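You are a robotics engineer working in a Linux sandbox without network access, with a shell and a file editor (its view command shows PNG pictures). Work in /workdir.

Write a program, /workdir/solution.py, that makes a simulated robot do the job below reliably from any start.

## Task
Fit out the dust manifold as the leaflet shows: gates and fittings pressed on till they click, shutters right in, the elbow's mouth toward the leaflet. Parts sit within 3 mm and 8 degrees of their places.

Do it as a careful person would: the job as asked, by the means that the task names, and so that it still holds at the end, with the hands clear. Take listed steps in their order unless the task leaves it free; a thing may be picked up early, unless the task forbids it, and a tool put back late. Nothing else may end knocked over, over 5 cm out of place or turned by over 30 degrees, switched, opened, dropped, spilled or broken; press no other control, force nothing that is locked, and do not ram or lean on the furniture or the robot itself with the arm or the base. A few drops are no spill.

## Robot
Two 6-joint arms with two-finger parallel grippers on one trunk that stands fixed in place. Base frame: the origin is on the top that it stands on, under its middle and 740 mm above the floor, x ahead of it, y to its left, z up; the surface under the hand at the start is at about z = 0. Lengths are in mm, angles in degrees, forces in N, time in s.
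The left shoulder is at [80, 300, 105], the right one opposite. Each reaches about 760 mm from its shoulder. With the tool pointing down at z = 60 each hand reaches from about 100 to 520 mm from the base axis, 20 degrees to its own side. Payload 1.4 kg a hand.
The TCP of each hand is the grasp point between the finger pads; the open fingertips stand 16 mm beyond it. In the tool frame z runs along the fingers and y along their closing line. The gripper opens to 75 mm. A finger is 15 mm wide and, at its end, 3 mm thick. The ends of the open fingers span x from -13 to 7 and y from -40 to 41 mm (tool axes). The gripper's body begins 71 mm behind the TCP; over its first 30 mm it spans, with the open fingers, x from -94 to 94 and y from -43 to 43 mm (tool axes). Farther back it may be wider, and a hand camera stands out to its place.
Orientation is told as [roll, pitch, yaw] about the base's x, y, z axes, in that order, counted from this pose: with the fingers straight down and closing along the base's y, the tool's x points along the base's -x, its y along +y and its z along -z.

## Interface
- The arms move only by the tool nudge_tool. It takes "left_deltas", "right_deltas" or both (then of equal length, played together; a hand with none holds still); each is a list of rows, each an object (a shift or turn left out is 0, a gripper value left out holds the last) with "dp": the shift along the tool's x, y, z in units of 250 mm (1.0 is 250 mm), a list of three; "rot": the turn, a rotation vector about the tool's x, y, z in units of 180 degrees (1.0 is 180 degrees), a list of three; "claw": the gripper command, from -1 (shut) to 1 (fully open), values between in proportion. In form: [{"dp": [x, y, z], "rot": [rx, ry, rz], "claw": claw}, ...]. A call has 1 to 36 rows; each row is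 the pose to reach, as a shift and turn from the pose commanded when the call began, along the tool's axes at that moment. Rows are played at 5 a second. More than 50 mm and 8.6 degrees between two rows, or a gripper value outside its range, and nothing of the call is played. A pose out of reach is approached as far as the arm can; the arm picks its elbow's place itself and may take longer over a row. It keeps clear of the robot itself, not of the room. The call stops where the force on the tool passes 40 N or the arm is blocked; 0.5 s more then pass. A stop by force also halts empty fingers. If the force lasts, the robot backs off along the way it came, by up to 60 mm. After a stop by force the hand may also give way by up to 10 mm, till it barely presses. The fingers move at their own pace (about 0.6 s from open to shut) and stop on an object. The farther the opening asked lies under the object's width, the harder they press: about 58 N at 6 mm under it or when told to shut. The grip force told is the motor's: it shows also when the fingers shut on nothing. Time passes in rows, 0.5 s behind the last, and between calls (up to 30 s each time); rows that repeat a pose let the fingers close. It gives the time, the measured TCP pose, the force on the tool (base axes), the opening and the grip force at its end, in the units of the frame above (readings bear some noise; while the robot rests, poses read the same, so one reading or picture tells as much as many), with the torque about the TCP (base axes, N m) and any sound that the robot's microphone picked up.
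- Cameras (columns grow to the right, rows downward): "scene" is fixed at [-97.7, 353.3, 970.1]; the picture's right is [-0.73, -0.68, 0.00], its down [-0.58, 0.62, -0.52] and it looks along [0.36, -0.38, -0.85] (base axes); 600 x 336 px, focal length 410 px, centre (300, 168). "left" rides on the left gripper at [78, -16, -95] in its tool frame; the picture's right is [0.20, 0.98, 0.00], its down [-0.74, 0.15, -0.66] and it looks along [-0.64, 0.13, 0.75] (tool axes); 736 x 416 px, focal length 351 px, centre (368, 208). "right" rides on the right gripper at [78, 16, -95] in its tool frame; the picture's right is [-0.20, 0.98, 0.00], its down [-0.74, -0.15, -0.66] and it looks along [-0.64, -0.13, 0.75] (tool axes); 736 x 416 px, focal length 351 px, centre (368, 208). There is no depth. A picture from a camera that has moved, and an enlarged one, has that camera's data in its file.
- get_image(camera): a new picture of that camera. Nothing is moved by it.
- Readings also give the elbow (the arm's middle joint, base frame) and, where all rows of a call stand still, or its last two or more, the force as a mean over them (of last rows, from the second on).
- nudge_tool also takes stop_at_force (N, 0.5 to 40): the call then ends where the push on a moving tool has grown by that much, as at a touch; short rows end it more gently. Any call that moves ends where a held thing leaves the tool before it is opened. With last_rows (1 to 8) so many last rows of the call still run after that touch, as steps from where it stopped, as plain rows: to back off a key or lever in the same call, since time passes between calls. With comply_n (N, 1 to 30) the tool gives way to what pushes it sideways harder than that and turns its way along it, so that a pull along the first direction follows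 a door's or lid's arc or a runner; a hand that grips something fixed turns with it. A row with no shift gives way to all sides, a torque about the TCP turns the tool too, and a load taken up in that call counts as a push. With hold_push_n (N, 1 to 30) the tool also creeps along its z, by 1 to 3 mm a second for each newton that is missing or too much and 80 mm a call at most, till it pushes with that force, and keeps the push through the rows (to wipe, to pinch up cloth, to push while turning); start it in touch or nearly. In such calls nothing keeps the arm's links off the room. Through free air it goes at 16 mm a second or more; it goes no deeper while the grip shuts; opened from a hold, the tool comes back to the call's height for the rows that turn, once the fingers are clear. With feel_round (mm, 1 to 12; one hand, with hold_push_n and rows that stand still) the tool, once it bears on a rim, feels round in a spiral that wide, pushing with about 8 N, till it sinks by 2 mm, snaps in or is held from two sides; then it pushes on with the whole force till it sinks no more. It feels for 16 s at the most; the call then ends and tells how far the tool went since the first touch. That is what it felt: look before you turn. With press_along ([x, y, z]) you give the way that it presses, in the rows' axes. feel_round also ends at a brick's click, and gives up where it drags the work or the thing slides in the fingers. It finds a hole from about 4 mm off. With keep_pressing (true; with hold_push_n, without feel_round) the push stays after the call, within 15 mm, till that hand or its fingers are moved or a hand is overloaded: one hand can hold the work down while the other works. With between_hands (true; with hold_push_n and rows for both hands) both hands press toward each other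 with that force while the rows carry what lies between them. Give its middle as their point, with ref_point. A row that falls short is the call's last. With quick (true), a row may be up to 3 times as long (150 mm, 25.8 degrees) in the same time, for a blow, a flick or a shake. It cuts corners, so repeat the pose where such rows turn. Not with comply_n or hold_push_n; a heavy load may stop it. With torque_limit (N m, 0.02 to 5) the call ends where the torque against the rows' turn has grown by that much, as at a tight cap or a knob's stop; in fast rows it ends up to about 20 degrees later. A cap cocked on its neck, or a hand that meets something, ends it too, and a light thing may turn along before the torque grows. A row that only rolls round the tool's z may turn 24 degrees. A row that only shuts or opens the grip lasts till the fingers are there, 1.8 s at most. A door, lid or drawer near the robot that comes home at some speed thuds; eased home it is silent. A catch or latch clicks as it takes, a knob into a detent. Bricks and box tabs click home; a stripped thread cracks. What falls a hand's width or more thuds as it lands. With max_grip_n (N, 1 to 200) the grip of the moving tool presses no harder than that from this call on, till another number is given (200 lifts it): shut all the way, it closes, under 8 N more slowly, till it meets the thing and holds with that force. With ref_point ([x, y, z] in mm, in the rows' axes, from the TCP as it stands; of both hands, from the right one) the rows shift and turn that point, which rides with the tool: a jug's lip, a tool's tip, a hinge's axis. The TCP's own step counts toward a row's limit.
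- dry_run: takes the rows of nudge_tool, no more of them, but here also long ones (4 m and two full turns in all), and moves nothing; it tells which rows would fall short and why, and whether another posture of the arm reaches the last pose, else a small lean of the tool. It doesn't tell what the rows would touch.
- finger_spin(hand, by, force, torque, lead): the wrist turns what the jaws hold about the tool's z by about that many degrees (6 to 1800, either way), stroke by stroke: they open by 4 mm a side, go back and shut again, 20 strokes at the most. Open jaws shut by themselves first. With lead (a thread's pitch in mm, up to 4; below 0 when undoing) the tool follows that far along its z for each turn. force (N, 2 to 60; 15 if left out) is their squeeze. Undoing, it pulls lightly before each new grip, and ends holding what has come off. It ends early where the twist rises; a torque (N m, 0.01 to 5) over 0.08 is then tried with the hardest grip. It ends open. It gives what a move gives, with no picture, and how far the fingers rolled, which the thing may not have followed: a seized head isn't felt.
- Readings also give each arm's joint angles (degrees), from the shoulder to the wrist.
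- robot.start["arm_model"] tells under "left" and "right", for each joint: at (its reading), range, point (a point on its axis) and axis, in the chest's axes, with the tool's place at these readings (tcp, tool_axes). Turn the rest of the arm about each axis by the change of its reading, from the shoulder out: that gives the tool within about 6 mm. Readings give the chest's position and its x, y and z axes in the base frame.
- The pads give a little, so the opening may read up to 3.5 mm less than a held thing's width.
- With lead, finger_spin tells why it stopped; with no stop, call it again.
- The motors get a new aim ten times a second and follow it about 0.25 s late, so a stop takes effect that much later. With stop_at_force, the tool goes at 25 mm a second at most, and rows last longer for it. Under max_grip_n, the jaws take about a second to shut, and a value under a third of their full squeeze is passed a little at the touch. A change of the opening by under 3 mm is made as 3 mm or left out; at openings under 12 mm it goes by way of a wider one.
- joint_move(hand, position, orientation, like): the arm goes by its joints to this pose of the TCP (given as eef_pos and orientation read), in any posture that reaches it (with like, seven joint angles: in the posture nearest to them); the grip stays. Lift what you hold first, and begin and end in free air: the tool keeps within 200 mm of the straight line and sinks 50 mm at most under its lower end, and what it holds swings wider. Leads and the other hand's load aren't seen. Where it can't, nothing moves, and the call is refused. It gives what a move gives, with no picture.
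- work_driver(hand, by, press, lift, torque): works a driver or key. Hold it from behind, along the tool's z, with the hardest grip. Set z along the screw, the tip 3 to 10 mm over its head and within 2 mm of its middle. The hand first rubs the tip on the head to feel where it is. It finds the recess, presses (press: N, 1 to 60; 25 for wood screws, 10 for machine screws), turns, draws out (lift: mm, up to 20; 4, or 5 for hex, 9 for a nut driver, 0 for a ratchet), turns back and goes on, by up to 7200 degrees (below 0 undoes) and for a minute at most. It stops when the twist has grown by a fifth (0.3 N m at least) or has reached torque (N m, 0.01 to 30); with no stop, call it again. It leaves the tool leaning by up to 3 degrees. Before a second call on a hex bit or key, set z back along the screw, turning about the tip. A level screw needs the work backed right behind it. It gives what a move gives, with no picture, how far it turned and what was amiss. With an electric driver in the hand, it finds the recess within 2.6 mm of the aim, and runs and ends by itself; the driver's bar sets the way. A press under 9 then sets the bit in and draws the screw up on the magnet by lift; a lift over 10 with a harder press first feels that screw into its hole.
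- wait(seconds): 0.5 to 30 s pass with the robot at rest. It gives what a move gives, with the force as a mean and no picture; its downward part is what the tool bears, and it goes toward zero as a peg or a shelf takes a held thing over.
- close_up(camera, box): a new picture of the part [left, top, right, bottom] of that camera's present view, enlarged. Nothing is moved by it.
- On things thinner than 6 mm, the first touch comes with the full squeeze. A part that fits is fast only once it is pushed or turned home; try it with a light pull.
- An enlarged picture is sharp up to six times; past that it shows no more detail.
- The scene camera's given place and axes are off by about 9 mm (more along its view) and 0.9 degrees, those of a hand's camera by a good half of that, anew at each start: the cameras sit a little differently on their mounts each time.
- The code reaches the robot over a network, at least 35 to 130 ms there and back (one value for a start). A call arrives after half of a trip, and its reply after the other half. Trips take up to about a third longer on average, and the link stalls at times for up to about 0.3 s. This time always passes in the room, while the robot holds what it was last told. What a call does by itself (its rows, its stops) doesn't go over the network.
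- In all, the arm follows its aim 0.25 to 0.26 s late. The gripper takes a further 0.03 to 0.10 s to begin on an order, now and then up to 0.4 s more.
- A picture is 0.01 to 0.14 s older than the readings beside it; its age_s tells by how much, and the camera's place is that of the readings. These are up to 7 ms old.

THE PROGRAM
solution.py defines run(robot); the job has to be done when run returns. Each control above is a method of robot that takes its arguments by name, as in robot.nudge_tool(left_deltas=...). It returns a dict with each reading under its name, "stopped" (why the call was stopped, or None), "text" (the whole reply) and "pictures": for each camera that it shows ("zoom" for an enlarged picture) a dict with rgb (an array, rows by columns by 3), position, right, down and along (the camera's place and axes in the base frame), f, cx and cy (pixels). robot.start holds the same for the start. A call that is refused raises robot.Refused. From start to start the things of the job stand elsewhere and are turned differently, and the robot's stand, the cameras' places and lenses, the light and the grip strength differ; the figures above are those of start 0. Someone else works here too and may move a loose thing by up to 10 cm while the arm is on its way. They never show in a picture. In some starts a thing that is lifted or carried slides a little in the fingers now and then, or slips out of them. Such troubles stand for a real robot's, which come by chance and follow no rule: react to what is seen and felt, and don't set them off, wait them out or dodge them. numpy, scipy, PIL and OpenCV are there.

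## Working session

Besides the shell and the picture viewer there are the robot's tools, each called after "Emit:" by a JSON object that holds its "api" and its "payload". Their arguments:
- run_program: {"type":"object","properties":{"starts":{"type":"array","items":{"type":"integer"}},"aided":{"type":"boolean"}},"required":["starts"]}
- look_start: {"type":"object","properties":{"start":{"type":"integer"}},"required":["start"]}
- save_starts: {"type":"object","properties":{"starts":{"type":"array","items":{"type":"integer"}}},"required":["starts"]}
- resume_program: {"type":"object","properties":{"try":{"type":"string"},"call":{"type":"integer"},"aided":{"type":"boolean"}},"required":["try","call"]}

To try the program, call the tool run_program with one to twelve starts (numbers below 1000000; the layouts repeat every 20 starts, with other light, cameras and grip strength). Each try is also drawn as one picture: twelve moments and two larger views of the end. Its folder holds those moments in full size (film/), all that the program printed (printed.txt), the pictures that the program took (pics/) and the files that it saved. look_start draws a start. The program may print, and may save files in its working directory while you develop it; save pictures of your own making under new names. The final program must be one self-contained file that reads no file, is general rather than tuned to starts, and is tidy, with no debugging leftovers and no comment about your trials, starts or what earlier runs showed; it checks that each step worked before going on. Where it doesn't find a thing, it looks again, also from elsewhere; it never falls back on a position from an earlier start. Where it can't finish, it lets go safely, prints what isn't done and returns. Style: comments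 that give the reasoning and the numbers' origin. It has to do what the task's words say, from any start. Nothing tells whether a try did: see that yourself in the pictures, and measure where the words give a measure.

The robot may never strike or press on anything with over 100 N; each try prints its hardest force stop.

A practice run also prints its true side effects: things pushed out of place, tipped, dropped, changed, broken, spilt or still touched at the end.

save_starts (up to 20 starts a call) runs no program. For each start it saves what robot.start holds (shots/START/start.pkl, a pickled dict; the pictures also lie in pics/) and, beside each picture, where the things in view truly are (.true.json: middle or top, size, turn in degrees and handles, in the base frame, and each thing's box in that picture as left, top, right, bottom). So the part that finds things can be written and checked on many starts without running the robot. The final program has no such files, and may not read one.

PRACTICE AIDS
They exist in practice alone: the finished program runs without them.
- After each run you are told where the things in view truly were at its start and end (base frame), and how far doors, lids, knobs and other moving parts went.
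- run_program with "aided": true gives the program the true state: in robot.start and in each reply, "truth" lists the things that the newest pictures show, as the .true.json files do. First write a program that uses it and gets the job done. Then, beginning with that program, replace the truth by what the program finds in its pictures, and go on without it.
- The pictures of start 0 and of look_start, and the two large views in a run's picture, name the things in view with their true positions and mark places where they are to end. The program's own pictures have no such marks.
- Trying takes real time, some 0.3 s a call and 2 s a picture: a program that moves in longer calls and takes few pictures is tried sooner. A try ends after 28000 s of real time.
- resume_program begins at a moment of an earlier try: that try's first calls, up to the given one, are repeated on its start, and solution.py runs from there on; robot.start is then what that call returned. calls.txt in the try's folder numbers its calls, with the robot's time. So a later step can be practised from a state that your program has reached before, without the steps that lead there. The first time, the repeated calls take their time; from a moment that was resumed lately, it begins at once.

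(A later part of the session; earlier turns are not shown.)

```bash
cd /workdir && ls && wc -l s/*.py d/*.py && cat build.sh && cat s/50_arm.py
```

```text
__pycache__
build.sh
d
dl.py
dump.py
ed.py
exp
lib.py
mont.py
pics
res.py
runs
s
sh.py
shots
solution.py
src
start0
tmp
    10 s/00_head.py
   190 s/10_geometry.py
    83 s/20_mesh.py
    64 s/30_gripper.py
   192 s/35_things.py
   193 s/40_vision.py
    66 s/45_manifold.py
   107 s/47_parts.py
   307 s/50_arm.py
   175 s/60_table.py
   202 s/70_scout.py
   146 s/80_plan.py
   303 s/85_work.py
    87 s/90_run.py
     2 d/blob.py
    76 d/dev.py
    21 d/dry.py
    25 d/dry2.py
    39 d/entry.py
     0 d/fake.py
    14 d/far.py
    32 d/fric.py
    17 d/full.py
    13 d/go.py
    17 d/survey.py
  2381 total
#!/bin/bash
# usage: build.sh [dev files...]   (no args: final build)
cd /workdir
if [ $# = 0 ]; then cat s/*.py | grep -vE '^\s*(dbg|show|checkpoint)\(' > solution.py; else cat s/*.py > solution.py; fi
for f in "$@"; do cat d/$f.py >> solution.py; done
python3 -m py_compile solution.py && wc solution.py
# ---------------------------------------------------------------------------------------------
# Driving one arm. Its joints are soft and sticky, and its readings are off by some degrees.

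class Setback(Exception):
    """A step didn't come off; the job is taken up again from what can be seen."""


class Hopeless(Exception):
    """The job cannot go on."""


STIFFNESS = np.radians([80, 80, 80, 10, 10, 10]) * 1000     # N mm per degree, from pressing on the table
GIVE = np.array([0.35, 0.06, 0.05, 0.07, 0.1, 0.1])         # how much of a joint's lag hides in its gears
LEAST_RUN = np.array([0.4, 0.7, 0.9, 0.9, 0.9, 0.9])        # degrees; about two jumps of a sticking joint
SHUT = 2.0                                                  # empty fingers hide least of the picture like this
EMPTY = 6.0                                                 # fingers shut further than this hold nothing
LEVER = np.array([7.5, 7.5, 6.0, 4.2, 2.9, 1.0])            # mm at the fingertips per degree, roughly


class Arm:
    """Joint angles q are the true ones: the readings, corrected by the offsets that the cameras find."""

    def __init__(self, robot, name):
        self.robot, self.name, self.side = robot, name, 1 if name == 'left' else -1
        self.offset = np.zeros(6)
        self.friction = np.array([0.45, 1.45, 1.1, 0.9, 0.85, 0.8])     # degrees by which a moving joint lags
        self.sag = np.array([0, -0.3, -0.1, 0, 0, 0])                   # and by which it hangs off its command
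        self.aim, self.adrift = None, True                              # the commanded angles; whether they're only guessed
        self.part = self.grip = None                                    # what it holds, and its pose in the tool
        self.way_out = None                                             # a shift that frees it from a seat
        self.sounds, self.heard_pop_at = '', None
        self.note(robot.start)
        picture = robot.start['pictures'][name]
        axes = np.c_[picture['right'], picture['down'], picture['along']]
        camera = shift(*picture['position']) @ twist(np.r_[0, 0, 0, rotvec(axes)], np.zeros(3))
        self.mount, self.lens = inv(self.tool) @ camera, View(picture, camera)

    def note(self, reply):
        # The joints are read to a tenth of a degree; the tool's pose is finer in place, and is blended in.
        a, side = reply[self.name + '_joint angles'], self.side
        read = np.array([-side * a[0], a[1], a[3], a[4], side * (a[5] - 90), side * a[6]])
        roll, pitch, yaw = reply[self.name + '_orientation']
        tool, noise = shift(*reply[self.name + '_eef_pos']) @ rz(yaw) @ ry(pitch) @ rx(roll) @ DOWN, np.repeat([3, 1.3], 3)
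        J = jacobian(side, read, tool[:3, 3]) / noise[:, None]
        read += np.linalg.solve(J.T @ J + np.eye(6), J.T @ (between(tool_pose(side, read), tool) / noise))
        self.lag = np.zeros(6) if self.aim is None else self.aim - read
        self.bare = read - GIVE * np.r_[np.clip(self.lag[0], -0.6, 0.6), self.lag[1:]]
        self.opening, self.force = reply[self.name + '_grip_width'], np.array(reply[self.name + '_wrist_force'])
        self.sounds += str(reply.get('heard', ''))
        if 'pop' in str(reply.get('heard')):
            self.heard_pop_at = self.tool[:3, 3]

    @property
    def q(self):
        return self.bare + self.offset

    @property
    def tool(self):
        return tool_pose(self.side, self.q)

    def margin(self, q):
        """How many degrees the tightest joint has left; negative out of range or out of reach."""
        read = q - self.offset
        lift, bend, pitch = np.moveaxis(np.radians(np.cumsum(read[..., 1:4], axis=-1)), -1, 0)
        # The wrist has to stay ahead of the shoulder's upright axis; 8 mm count as a degree.
        ahead = (20 + 264 * np.sin(lift) + 245 * np.sin(bend) - 60 * np.cos(bend) + 74 * np.sin(pitch) - 70) / 8
        return np.nan_to_num(np.minimum(np.minimum(read - LOWEST, HIGHEST - read).min(-1), ahead), nan=-99)

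    def anchor(self, q):
        """Go by joint_move. Rows count from the commanded pose, and only this call makes that pose known."""
        aim = np.clip(q - self.offset, LOWEST + 1.5, HIGHEST - 1.5)
        T, side = tool_pose(self.side, aim), self.side
        angles = Rotation.from_matrix((T @ DOWN)[:3, :3]).as_euler('xyz', degrees=True)
        like = np.array([-side * aim[0], aim[1], 0, aim[2], aim[3], 90 + side * aim[4], side * aim[5]])
        try:
            reply = self.robot.joint_move(hand=self.name, position=T[:3, 3].tolist(), orientation=angles.tolist(), like=like.tolist())
        except self.robot.Refused:
            return False
        self.aim, self.adrift = None if reply['stopped'] else aim, bool(reply['stopped'])
        self.note(reply)
        return not self.adrift

    def shove(self, step):
        """Shift the hand by this vector from wherever it is commanded to be."""
        count = int(norm(step) / 15) + 1
        rows = [{'dp': (step @ self.tool[:3, :3] / 250 * k / count).tolist()} for k in range(1, count + 1)]
        self.aim, self.adrift = None, True
        self.note(self.robot.nudge_tool(**{self.name + '_deltas': rows + rows[-1:]}))

    def wake(self, q):
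        """Rise from the starting pose, go to q, and find the camera's mount against two backgrounds."""
        mounts = [self.find_mount()]
        for _ in range(3):
            self.shove(35 * UP)
            if self.anchor(q):
                break
        else:
            raise Hopeless(f'the {self.name} arm does not get to its waiting place')
        self.mount = max(mounts + [self.find_mount()], key=lambda found: found[1])[0]
        self.set_opening(SHUT)

    def play(self, aims, opening=None):
        """Send commanded joint angles as rows."""
        aims = np.clip(aims, LOWEST + 0.5, HIGHEST - 0.5)
        while len(aims):
            steps = inv(tool_pose(self.side, self.aim)) @ tool_pose(self.side, aims[:36])
            # Near half a turn a rotation vector flips over, so each call stays well short of that.
            count = max(1, np.argmax(np.r_[norm(rotvec(steps)), 999] > 120))
            rows = [{'dp': (T[:3, 3] / 250).tolist(), 'rot': (rotvec(T) / 180).tolist()} for T in steps[:count]]
            if opening is not None:
                rows = [dict(row, claw=float(np.clip(opening / 37.5 - 1, -1, 1))) for row in rows]
            try:
                reply = self.robot.nudge_tool(**{self.name + '_deltas': rows})
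            except self.robot.Refused as refusal:
                raise Setback(f'a move of the {self.name} arm was refused: {refusal}')
            trouble = reply['stopped'] or next((key for key in reply if 'out of reach' in key), None)
            self.aim, aims = None if trouble else aims[count - 1], aims[count:]
            self.adrift |= bool(trouble)
            self.note(reply)
            if trouble and 'now the measured one' in trouble:
                self.aim = self.bare
            if trouble and (self.aim is None or len(aims) or 'blocked' not in trouble):
                raise Setback(f'the {self.name} arm was stopped: {trouble}')

    def set_opening(self, opening):
        self.play([self.aim] * 5, opening)

    def leads(self, path, pace):
        """Commands for going through these joint angles, each joint led by as much as friction holds it back."""
        aims, way = [], np.zeros(6)
        for start, end in zip([self.q] + list(path[:-1]), path):
            way = np.where(np.abs(end - start) * LEVER > 0.15, np.sign(end - start), way)
            # The shoulder's friction grows with its load, that is with the reach.
            reach = norm(links(self.side, end)[3][:2, 3] - (60, 300 * self.side))
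            lead = self.sag + way * self.friction * (1, reach / 400, 1, 1, 1, 1) - self.offset
            aims += [np.where(way != 0, q + lead, self.aim) for q in spaced(self.side, start, end, pace, pace / 4.3)[1:]]
        return aims, way

    def sweep(self, aims, pace=48):
        """Send the commands in rows of at most pace mm, and let the arm come to rest."""
        rows = [row for start, end in zip([self.aim] + aims[:-1], aims) for row in spaced(self.side, start, end, pace, 8.4)[1:]]
        self.play(rows + rows[-1:] * 2)

    def follow(self, path, pace=30, learn=True):
        before, (aims, way) = self.q, self.leads(path, pace)
        self.sweep(aims)
        if learn:
            # A joint that was sent a fair way shows by its miss how much lead it needs in this posture.
            miss = np.clip(path[-1] - self.q, -1, 1) * ((path[-1] - before) * way > 0.6 * LEAST_RUN)
            self.sag = np.clip(self.sag + 0.55 * miss, -1.5, 1.5)
            self.friction = np.clip(self.friction + 0.22 * miss * way, 0.2, 2.6)

    def press(self, T, force, sway=0.0):
        """Go to T and lead the command so far beyond it that the fingertips would push with this force there.

        With sway, circle so many mm round T all the while: that works a tip down a chamfer on which it sticks.
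        """
        path = self.line(T, 6)
        if sway:
            ring = circle(sway, 0, 4)[:, :2] @ np.linalg.svd(force[None])[2][1:]
            path = np.r_[path, joint_angles(self.side, shift(*np.r_[ring, ring, ring[:1]].T) @ T), path[-1:]]
        aims = self.leads(path, 9)[0]
        beyond = np.degrees(jacobian(self.side, path[-1], apply(T, (0, 0, 8)))[:3].T @ force) / STIFFNESS
        self.sweep([aim + beyond for aim in aims] if sway else aims + [aims[-1] + beyond], pace=12)

    def relax(self):
        """Take the command back to where the arm is, so that it neither pushes nor jumps when the fingers open."""
        self.sweep([self.bare], pace=15)

    def line(self, T, step=12):
        """Joint angles along the straight way to the tool pose T."""
        start = self.tool
        change = between(start, T)
        count = int(max(norm(change[:3]) / step, norm(change[3:]) / 4)) + 1
        path = joint_angles(self.side, np.array([twist(change * k / count, start[:3, 3]) @ start for k in range(1, count + 1)]))
        if self.margin(path).min() < -1:
            raise Setback(f'the {self.name} arm cannot reach along a straight line')
        return path

    def glide(self, T, pace=12, learn=True):
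        self.follow(self.line(T, pace), pace + 5, learn)

    def run_up(self, T, back, beyond=0):
        """Come slowly at T from so far back (a vector), and go on by so many mm.

        A joint that only inches sticks and then jumps, but one that has had a run ends within a
        tenth of a degree or two. So each joint is given a run, though the way is then not quite straight.
        """
        onward = np.linspace(0, beyond, int(beyond / 2) + 1)
        start, *path = joint_angles(self.side, shift(*np.r_[[back], -np.outer(onward, unit(back))].T) @ T)
        if self.margin(np.array([start] + path)).min() < -1:
            raise Setback(f'the {self.name} arm cannot reach along a straight line')
        way = np.sign(path[0] - start + 0.2 * np.sign(self.lag))
        start = path[0] - way * np.maximum(np.abs(path[0] - start), LEAST_RUN)
        self.follow([start], learn=False)
        self.follow(list(np.linspace(start, path[0], 8)[1:]) + path[1:], learn=not beyond)

    def settle(self, T, back, tolerance, point=(0, 0, 8), tries=4):
        """Run up to T till a point on the tool is within so many mm of its place, or twice that along the way."""
        for _ in range(tries):
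            self.run_up(T, back)
            miss = between(self.tool, T, point)[:3]
            dbg('   run', between(self.tool, T, point), 'lag', self.lag)
            if norm(miss - 0.5 * (miss @ unit(back)) * unit(back)) < tolerance:
                break

    def look(self, at=None, reach=0):
        """A new picture; with a point and a reach (mm) round it, an enlarged one of that much."""
        camera = self.tool @ self.mount
        if at is None:
            picture = self.robot.get_image(camera=self.name)['pictures'][self.name]
        else:
            c = apply(inv(camera), at)
            half = np.minimum(self.lens.f * reach / max(c[2], 50) * np.array([1.5, 0.85]), self.lens.size / 2)
            centre = np.clip(self.lens.pixels(c), half, self.lens.size - half)
            corners = np.round(np.r_[centre - half, centre + half]).astype(int).tolist()
            picture = self.robot.close_up(camera=self.name, box=corners)['pictures']['zoom']
        view = View(picture, camera)
        view.blank(gripper_skins(self.side, self.opening), self.tool)
        return view

    def lens_now(self):
        """A view without a new picture, to tell which pixels the gripper and its load leave free."""
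        self.lens.pose, self.lens.blind[:] = self.mount, 0
        load = [] if self.part is None else [moved(self.grip, self.part.kind.mesh.skin)]
        self.lens.blank(gripper_skins(self.side, self.opening) + load, np.eye(4))
        return self.lens

    def find_mount(self):
        """The camera sits up to a centimetre off its given place; the open fingers show where it is."""
        view = View(self.robot.get_image(camera=self.name)['pictures'][self.name], self.mount)
        mesh, pose = Mesh(*finger_skins(self.side, self.opening), piece=1.6), np.eye(4)
        prior, eye = np.diag([8.0, 8, 8, 0.35, 0.35, 0.35]) ** 2, self.mount[:3, 3]
        for spread in (7, 6, 5, 4, 3, 3, 2, 2, 1.5, 1, 1, 0.7, 0.5, 0.4):
            edges = Edges(view, mesh, pose, most=900)
            offset, weight, width = edges.match(pose, spread, darker=True)
            use = edges.outline & (edges.at[:, 2] > -55)
            J = edges.rates(pose, eye)
            weighted = J.T * (use * weight / width ** 2 / 3)
            pull = np.linalg.solve(prior, between(pose, np.eye(4), eye))
            pose = twist(np.linalg.solve(weighted @ J + np.linalg.inv(prior), weighted @ offset + pull), eye) @ pose
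        return inv(pose) @ self.mount, weight[use].mean()


def spaced(side, start, end, mm, degrees=7.0):
    """Joint angles evenly from start to end, so close that the tool goes at most so far between two."""
    count = 1
    while True:
        path = np.linspace(start, end, count + 1)
        T = tool_pose(side, path)
        steps = inv(T[:-1]) @ T[1:]
        excess = max(norm(steps[:, :3, 3]).max() / mm, norm(rotvec(steps)).max() / degrees)
        if excess <= 1:
            return path
        count = max(count + 1, int(count * excess))


class Calibration:
    """Finds both arms' joint offsets and the manifold's place from all the pictures that showed it.

    The manifold is screwed to the level table, so each picture of it measures the camera's pose.
    """

    def __init__(self, arms):
        self.arms, self.mounts, self.sightings = arms, None, []
        self.values = np.zeros(21)          # each arm: six offsets and its camera's tilt; the manifold: x, y, yaw
        self.doubt = np.r_[[2.5, 2, 2, 3, 3, 3, 0.25, 0.25, 0.25] * 2, 1e4, 1e4, 1e3]

    @property
    def manifold(self):
        return shift(self.values[18], self.values[19], 0) @ rz(self.values[20])

    def count(self, arm):
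        return sum(self.arms[s[0]] is arm for s in self.sightings)

    def add(self, arm, fit):
        if not self.sightings:
            self.mounts = [each.mount for each in self.arms]
            self.values[18:] = fit.pose[0, 3], fit.pose[1, 3], heading(fit.pose[:3, 0])
        noise = 3 * np.linalg.inv(fit.firmness + 1e-3 * np.eye(6))
        self.sightings.append((self.arms.index(arm), arm.bare, inv(fit.view.pose) @ fit.pose, noise))
        for softness in (1e4, 200, 25, 25):
            self.improve(softness)
        for k, each in enumerate(self.arms):
            each.offset, each.mount = self.values[9 * k:9 * k + 6].copy(), self.mount(k)

    def mount(self, k):
        return twist(np.r_[0, 0, 0, self.values[9 * k + 6:9 * k + 9]], np.zeros(3)) @ self.mounts[k]

    def improve(self, softness):
        A, b = np.diag(self.doubt ** -2), -self.values / self.doubt ** 2
        for k, bare, seen, noise in self.sightings:
            side, q = self.arms[k].side, bare + self.values[9 * k:9 * k + 6]
            tool = tool_pose(side, q)
            pose = tool @ self.mount(k) @ seen
            point, miss = apply(pose, (0, 0, DECK)), between(pose, self.manifold, (0, 0, DECK))
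            J = np.zeros((6, 21))
            J[:, 9 * k:9 * k + 6] = by_joint = jacobian(side, q, point)
            J[:, 9 * k + 6:9 * k + 9] = np.r_[np.radians(np.cross(tool[:3, :3].T, point - tool[:3, 3])).T, tool[:3, :3]]
            J[[0, 1, 5], [18, 19, 20]] = -1
            # Play and flex leave about a tenth of a degree in each joint; sightings far off count for less.
            weight = np.linalg.inv(noise + 0.1 ** 2 * by_joint @ by_joint.T)
            weight /= 1 + miss @ weight @ miss / softness
            A, b = A + J.T @ weight @ J, b + J.T @ weight @ miss
        self.values += np.linalg.solve(A, b)
```

```bash
cd /workdir && cat s/00_head.py s/10_geometry.py s/20_mesh.py s/30_gripper.py
```

```text
"""Fits out the dust manifold: four gates, four shutters, and then the elbow, reducer, cuff and cap.

The arms are soft and their readings are degrees off, so all that has to be exact is measured in
the hands' pictures, by fitting meshes of the things to the edges there:
  1. Each camera is shown the manifold from several postures, which calibrates its arm.
  2. The table is searched for the parts, and a series of grips is planned for each.
  3. A part is brought to its seat with both in one picture. It is then pressed harder and harder
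     till it clicks or, if it is a shutter, slid in lightly and looked at afterwards.
A step that doesn't come off is a setback: the hand is freed, and the job goes on from what is seen.
"""
import copy
import itertools

import cv2
import numpy as np
from scipy.optimize import least_squares
from scipy.spatial.transform import Rotation


# ---------------------------------------------------------------------------------------------
# Poses: 4 x 4 matrices (or stacks of them), in mm and degrees.

UP = np.array([0, 0, 1.0])


def turn(axis, degrees):
    a = np.radians(degrees)
    T = np.tile(np.eye(4), np.shape(a) + (1, 1))
    i, j = (axis + 1) % 3, (axis + 2) % 3
    T[..., i, i], T[..., i, j], T[..., j, i], T[..., j, j] = np.cos(a), -np.sin(a), np.sin(a), np.cos(a)
    return T


def rx(degrees):
    return turn(0, degrees)


def ry(degrees):
    return turn(1, degrees)


def rz(degrees):
    return turn(2, degrees)


def shift(x, y, z):
    T = np.tile(np.eye(4), np.broadcast(x, y, z).shape + (1, 1))
    T[..., 0, 3], T[..., 1, 3], T[..., 2, 3] = x, y, z
    return T


def inv(T):
    I = np.zeros_like(T)
    I[..., :3, :3] = np.swapaxes(T[..., :3, :3], -1, -2)
    I[..., :3, 3:] = -I[..., :3, :3] @ T[..., :3, 3:]
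    I[..., 3, 3] = 1
    return I


def apply(T, points):
    points = np.asarray(points, float)
    if points.ndim == 1:
        return T[..., :3, :3] @ points + T[..., :3, 3]
    return points @ np.swapaxes(T[..., :3, :3], -1, -2) + T[..., None, :3, 3]


def norm(v):
    return np.linalg.norm(v, axis=-1)


def unit(v):
    return v / np.maximum(norm(v), 1e-9)[..., None]


def dot(a, b):
    return np.einsum('...i,...i->...', a, b)


def rotvec(T):
    return Rotation.from_matrix(T[..., :3, :3]).as_rotvec(degrees=True)


def twist(change, pivot):
    """The motion that turns by the rotation vector change[3:] about the pivot and shifts by change[:3]."""
    T = np.eye(4)
    T[:3, :3] = Rotation.from_rotvec(change[3:], degrees=True).as_matrix()
    T[:3, 3] = pivot + change[:3] - T[:3, :3] @ pivot
    return T


def between(A, B, point=(0, 0, 0)):
    """How a point of pose A shifts, and how A turns, on the way to pose B."""
    return np.r_[apply(B, point) - apply(A, point), rotvec(B @ inv(A))]


def heading(v):
    return np.degrees(np.arctan2(v[..., 1], v[..., 0]))


def wrapped(degrees):
    return (degrees + 180) % 360 - 180


# ---------------------------------------------------------------------------------------------
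# Solids, for keeping clear of things: (frame, half sizes in x, y, z, rounding about z).

def box(x0, x1, y0, y1, z0, z1):
    return shift((x0 + x1) / 2, (y0 + y1) / 2, (z0 + z1) / 2), ((x1 - x0) / 2, (y1 - y0) / 2, (z1 - z0) / 2, 0)


def drum(radius, z0, z1):
    return shift(0, 0, (z0 + z1) / 2), (0, 0, (z1 - z0) / 2, radius)


def placed(T, solids):
    return [(T @ frame, size) for frame, size in solids]


def clearance(solids, balls):
    """The gap between each ball (x, y, z, radius) and the nearest solid; gaps over 60 mm are told as 60."""
    flat = balls.reshape(-1, 4)
    gap = np.full(len(flat), 60.0)
    for frame, (a, b, c, rounding) in solids:
        near = np.flatnonzero(norm(flat[:, :3] - frame[:3, 3]) - flat[:, 3] < 60 + np.hypot(np.hypot(a, b) + rounding, c))
        if len(near):
            p = np.abs((flat[near, :3] - frame[:3, 3]) @ frame[:3, :3]) - (a, b, c)
            out = np.maximum(p, 0)
            side = np.hypot(out[:, 0], out[:, 1]) + np.minimum(np.maximum(p[:, 0], p[:, 1]), 0) - rounding
            d = np.hypot(np.maximum(side, 0), out[:, 2]) + np.minimum(np.maximum(side, p[:, 2]), 0)
            gap[near] = np.minimum(gap[near], d - flat[near, 3])
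    return gap.reshape(balls.shape[:-1])


def screened(solids, eye, points):
    """Which lines of sight pass through one of the solids, each taken as a box."""
    hit = np.zeros(np.broadcast(eye[..., 0], points[..., 0]).shape, bool)
    for frame, (a, b, c, rounding) in solids:
        half = np.array([a + 0.9 * rounding, b + 0.9 * rounding, c])
        start, way = (eye - frame[:3, 3]) @ frame[:3, :3], (points - eye) @ frame[:3, :3] + 1e-9
        t0, t1 = (-half - start) / way, (half - start) / way
        hit |= np.maximum(np.minimum(t0, t1).max(-1), 0) < np.minimum(np.maximum(t0, t1).min(-1), 1)
    return hit


def carried(T, balls):
    points = apply(T, balls[:, :3])
    return np.concatenate([points, np.broadcast_to(balls[:, 3:], points.shape[:-1] + (1,))], axis=-1)


# ---------------------------------------------------------------------------------------------
# The arms' links. Lengths and ranges are those of robot.start["arm_model"]; side is 1 for the
# left arm and -1 for the right, and the six angles count the same way on both.

DOWN = np.diag([-1.0, 1.0, -1.0, 1.0])          # the tool pointing straight down
JOINT_AXES = (2, 1, 1, 1, 0, 2)
LOWEST = np.array([-148.0, -88, 21, -88, -88, -118])      # the elbow is kept short of straight, which is 14
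HIGHEST = np.array([148.0, 118, 175, 88, 88, 118])


def links(side, q):
    """The frames behind each of the six joints, and the tool's."""
    q = np.moveaxis(np.asarray(q, float), -1, 0)
    base = shift(60, 300 * side, 105) @ rz(q[0])
    upper = base @ shift(20, 0, 0) @ ry(q[1])
    fore = upper @ shift(0, 0, 264) @ ry(q[2] - 90)
    wrist = fore @ shift(245, 0, 60) @ ry(q[3] - 90)
    knuckle = wrist @ shift(0, 0, -74) @ rx(q[4])
    hand = knuckle @ rz(q[5])
    return base, upper, fore, wrist, knuckle, hand, hand @ DOWN @ shift(44, 0, 166.3)


def tool_pose(side, q):
    return links(side, q)[-1]


def joint_angles(side, T):
    """The joint angles that put the tool at T, elbow up; NaN where it is out of reach."""
    w = apply(T, (-44, 0, -166.3)) - (60, 300 * side, 105)
    swing = heading(w)
    M = rz(-swing) @ T @ DOWN
    pitch = np.arctan2(M[..., 0, 2], M[..., 2, 2])
    r, z = np.hypot(w[..., 0], w[..., 1]) - 20 + 74 * np.sin(pitch), w[..., 2] + 74 * np.cos(pitch)
    upper, fore = 264.0, np.hypot(245, 60)
    cosine = (r * r + z * z - upper ** 2 - fore ** 2) / (2 * upper * fore)
    bend = np.arccos(np.where(np.abs(cosine) <= 1, cosine, np.nan))
    lift = np.arctan2(r, z) - np.arctan2(fore * np.sin(bend), upper + fore * np.cos(bend))
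    elbow = bend + np.arctan2(60, 245)
    rest = [lift, elbow, pitch + np.pi - lift - elbow, np.arcsin(np.clip(-M[..., 1, 2], -1, 1)),
            np.arctan2(M[..., 1, 0], M[..., 1, 1])]
    return np.stack([swing] + [np.degrees(a) for a in rest], axis=-1)


def jacobian(side, q, point):
    """Shift (mm) and turn (degrees) of a point that rides on the tool, per degree of each joint."""
    frames = links(side, q)
    axes = np.array([frame[:3, k] for frame, k in zip(frames, JOINT_AXES)])
    arms = np.array([point - frame[:3, 3] for frame in frames[:6]])
    return np.r_[np.radians(np.cross(axes, arms)).T, axes.T]


# ---------------------------------------------------------------------------------------------
# Meshes, for finding things in pictures by their edges. A skin is (corners, triangles).

def loft(rings, caps=False):
    """A skin over closed rings of equally many points; each runs anticlockwise about the way to the next."""
    rings = np.asarray(rings, float)
    count, n = rings.shape[:2]
    faces = []
    for i in range(count - 1):
        for j in range(n):
            a, b = i * n + j, i * n + (j + 1) % n
            faces += [(a, b, b + n), (a, b + n, a + n)]
    if caps:
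        last = (count - 1) * n
        faces += [(0, j + 1, j) for j in range(1, n - 1)] + [(last, last + j, last + j + 1) for j in range(1, n - 1)]
    return rings.reshape(-1, 3), np.array(faces)


def circle(radius, z, n=40):
    a = np.arange(n) * 2 * np.pi / n
    return np.c_[radius * np.cos(a), radius * np.sin(a), np.full(n, z)]


def lathe(profile, n=40):
    return loft([circle(radius, z, n) for radius, z in profile])


def block(x0, x1, y0, y1, z0, z1):
    return loft([[(x0, y0, z), (x1, y0, z), (x1, y1, z), (x0, y1, z)] for z in (z0, z1)], caps=True)


def moved(T, skin):
    return apply(T, skin[0]), skin[1]


class Mesh:
    """Triangles, which hide things, and short pieces of their edges, which show in a picture."""

    def __init__(self, *skins, piece=3.2):
        triangles, pieces = [], []
        for corners, faces in skins:
            tri = corners[faces]
            normals = np.cross(tri[:, 1] - tri[:, 0], tri[:, 2] - tri[:, 0])
            real = norm(normals) > 1e-6
            triangles.append(tri[real])
            edges = {}
            for t, normal in zip(np.round(tri[real], 4), unit(normals[real])):
                for i in range(3):
                    edges.setdefault(tuple(sorted((tuple(t[i]), tuple(t[i - 1])))), []).append(normal)
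            for ends, normals in edges.items():
                flatness = normals[0] @ normals[1] if len(normals) > 1 else -1.0
                if flatness < 0.99999:
                    a, b = np.array(ends)
                    count = int(np.ceil(norm(b - a) / piece))
                    rest = np.r_[unit(b - a), normals[0], normals[-1], flatness]
                    pieces += [np.r_[a + (b - a) * (k + 0.5) / count, rest] for k in range(count)]
        self.triangles = tri = np.concatenate(triangles)
        self.normals = np.cross(tri[:, 1] - tri[:, 0], tri[:, 2] - tri[:, 0])
        e = np.array(pieces)
        self.at, self.along, self.one_side, self.other_side = e[:, 0:3], e[:, 3:6], e[:, 6:9], e[:, 9:12]
        self.crease = e[:, 12] < 0.94           # a bend of over 20 degrees shows as a step in the shading
        self.corners = np.unique(np.round(tri.reshape(-1, 3), 3), axis=0)
        self.skin = tri.reshape(-1, 3), np.arange(3 * len(tri)).reshape(-1, 3)
        self.middle = (self.corners.min(0) + self.corners.max(0)) / 2

    def facing(self, M):
        """The triangles that face a camera, in its frame; M is the mesh's pose in that frame."""
        tri = apply(M, self.triangles[dot(inv(M)[:3, 3] - self.triangles[:, 0], self.normals) > 0])
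        return tri[tri[:, :, 2].min(1) > 5]


def covered(rays, depths, triangles):
    """Which of a camera's rays (x / z, y / z) meet a triangle nearer than the given depths."""
    if not len(triangles) or not len(rays):
        return np.zeros(len(rays), bool)
    flat = triangles[:, :, :2] / triangles[:, :, 2:]
    triangles = triangles[np.all((flat.max(1) > rays.min(0)) & (flat.min(1) < rays.max(0)), axis=1)]
    weights = np.linalg.inv(triangles[np.abs(np.linalg.det(triangles)) > 1e-3]).astype(np.float32)
    rays = np.c_[rays, np.ones(len(rays))].astype(np.float32)
    a, b, c = (rays @ weights[:, :, k].T for k in range(3))
    return np.any((np.minimum(np.minimum(a, b), c) >= 0) & ((a + b + c) * depths[:, None] > 1), axis=1)


# ---------------------------------------------------------------------------------------------
# The gripper in the tool's frame, as measured in its own and in the other hand's camera. The
# right gripper is the mirror image of the left.

FINGER_BACK = np.array([(-63, -94), (-60, -94), (-52, -74.3), (-40, -54.7), (-25, -39.3), (-10, -24.6),
                        (5, -14.0), (16, -3.7)])        # (z, x) along the edge that is far from the camera


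def finger_rings(side, opening, near):
    """Cross sections of the finger that is nearer to the camera, or of the other one."""
    base = [(-63, 24.2), (-54.5, 23.6)] if near else [(-60.5, 21.8), (-47.9, 20.8)]
    outer = np.array(base + [(-12.1, 7.1), (16, 2.7)])
    rings = []
    for z in sorted(set(outer[:, 0]) | set(FINGER_BACK[2:, 0])):
        x0, x1 = np.interp(z, *FINGER_BACK.T), np.interp(z, [-60, 16], [9.3, 7])
        y0, y1 = np.interp(z, [-52, -10], [3.7, 0]), np.interp(z, *outer.T)
        y2 = min(y1, y0 + np.interp(z, [-60, -50, 16], [21, 9, 2]))
        ring = np.array([(x0, y0, z), (x1, y0, z), (x1, y1, z), (x0, y2, z)]) + (0, opening / 2, 0)
        rings.append((ring * (1, -1, 1))[::-1] if near == (side > 0) else ring)
    return rings


def finger_skins(side, opening):
    return [loft(finger_rings(side, opening, near), caps=True) for near in (True, False)]


def gripper_skins(side, opening):
    """All of the gripper that its camera can see: the fingers, the far finger's rack and the palm."""
    rack = sorted((side * (opening / 2 - 37), side * (opening / 2 + 26)))
    return finger_skins(side, opening) + [block(-94, 11, *rack, -72, -60), block(-90, 4, -46, 46, -100, -68)]


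def gripper_balls(side, opening):
    """Points on the fingers' faces, and balls that fill the palm, the motors and the camera on its stalk."""
    balls = []
    for z in (16, 11, 5, -3, -12, -25, -40, -52, -62):
        x0 = np.interp(z, *FINGER_BACK.T)
        faces = np.interp(z, [-52, -10], [3.7, 0]), np.interp(z, [-54, -12, 16], [24, 7.1, 2.7])
        balls += [(x, s * (y + opening / 2), z, 0) for x in np.linspace(x0, 7.5, int(2 - x0 / 11))
                  for y in faces for s in (1, -1)]
    balls += [(x, y, -74, 12) for x in (-80, -55, -30, -5) for y in (-32, 0, 32)]
    balls += [(-44, 0, z, 33) for z in (-100, -135, -170)] + [(-82, 0, -100, 20)]
    balls += [(86, -18 * side, -105, 18)] + [(x, -x / 5 * side, x / 8 - 118, 10) for x in (0, 20, 40, 60)]
    return np.array(balls, float)


def arm_balls(side, q):
    """Balls that fill the arm from the middle of its upper link to the wrist's motor."""
    _, upper, fore, wrist = links(side, q)[:4]
    return np.concatenate([
        carried(upper, np.array([(0, 0, z, 45.0) for z in (110, 160, 210, 264)])),
        carried(fore, np.array([(x, 0, 60, 42.0) for x in (20, 75, 130, 185, 245)])),
        carried(wrist, np.array([(0, 0, -40, 36.0), (62, 0, -74, 42.0), (55, 0, -30, 30.0)]))], axis=-2)


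def arm_solids(side, q):
    """Solids round an arm: its foot and upper link, as wide as dry_run keeps the hand off them, and the rest."""
    _, upper, fore, wrist, _, _, tool = links(side, q)
    near = placed(shift(60, 300 * side, 0), [drum(50, 0, 140), box(-35, 40, -110, 110, 0, 66)])
    near += placed(upper, [drum(48, -45, 300)])
    far = placed(fore, [box(-35, 280, -45, 45, -35, 100)]) + placed(wrist, [box(-40, 105, -45, 45, -115, 35)])
    return near, far + placed(tool, [box(-100, 20, -62, 62, -205, 16), box(20, 105, -40, 40, -125, -85)])
```

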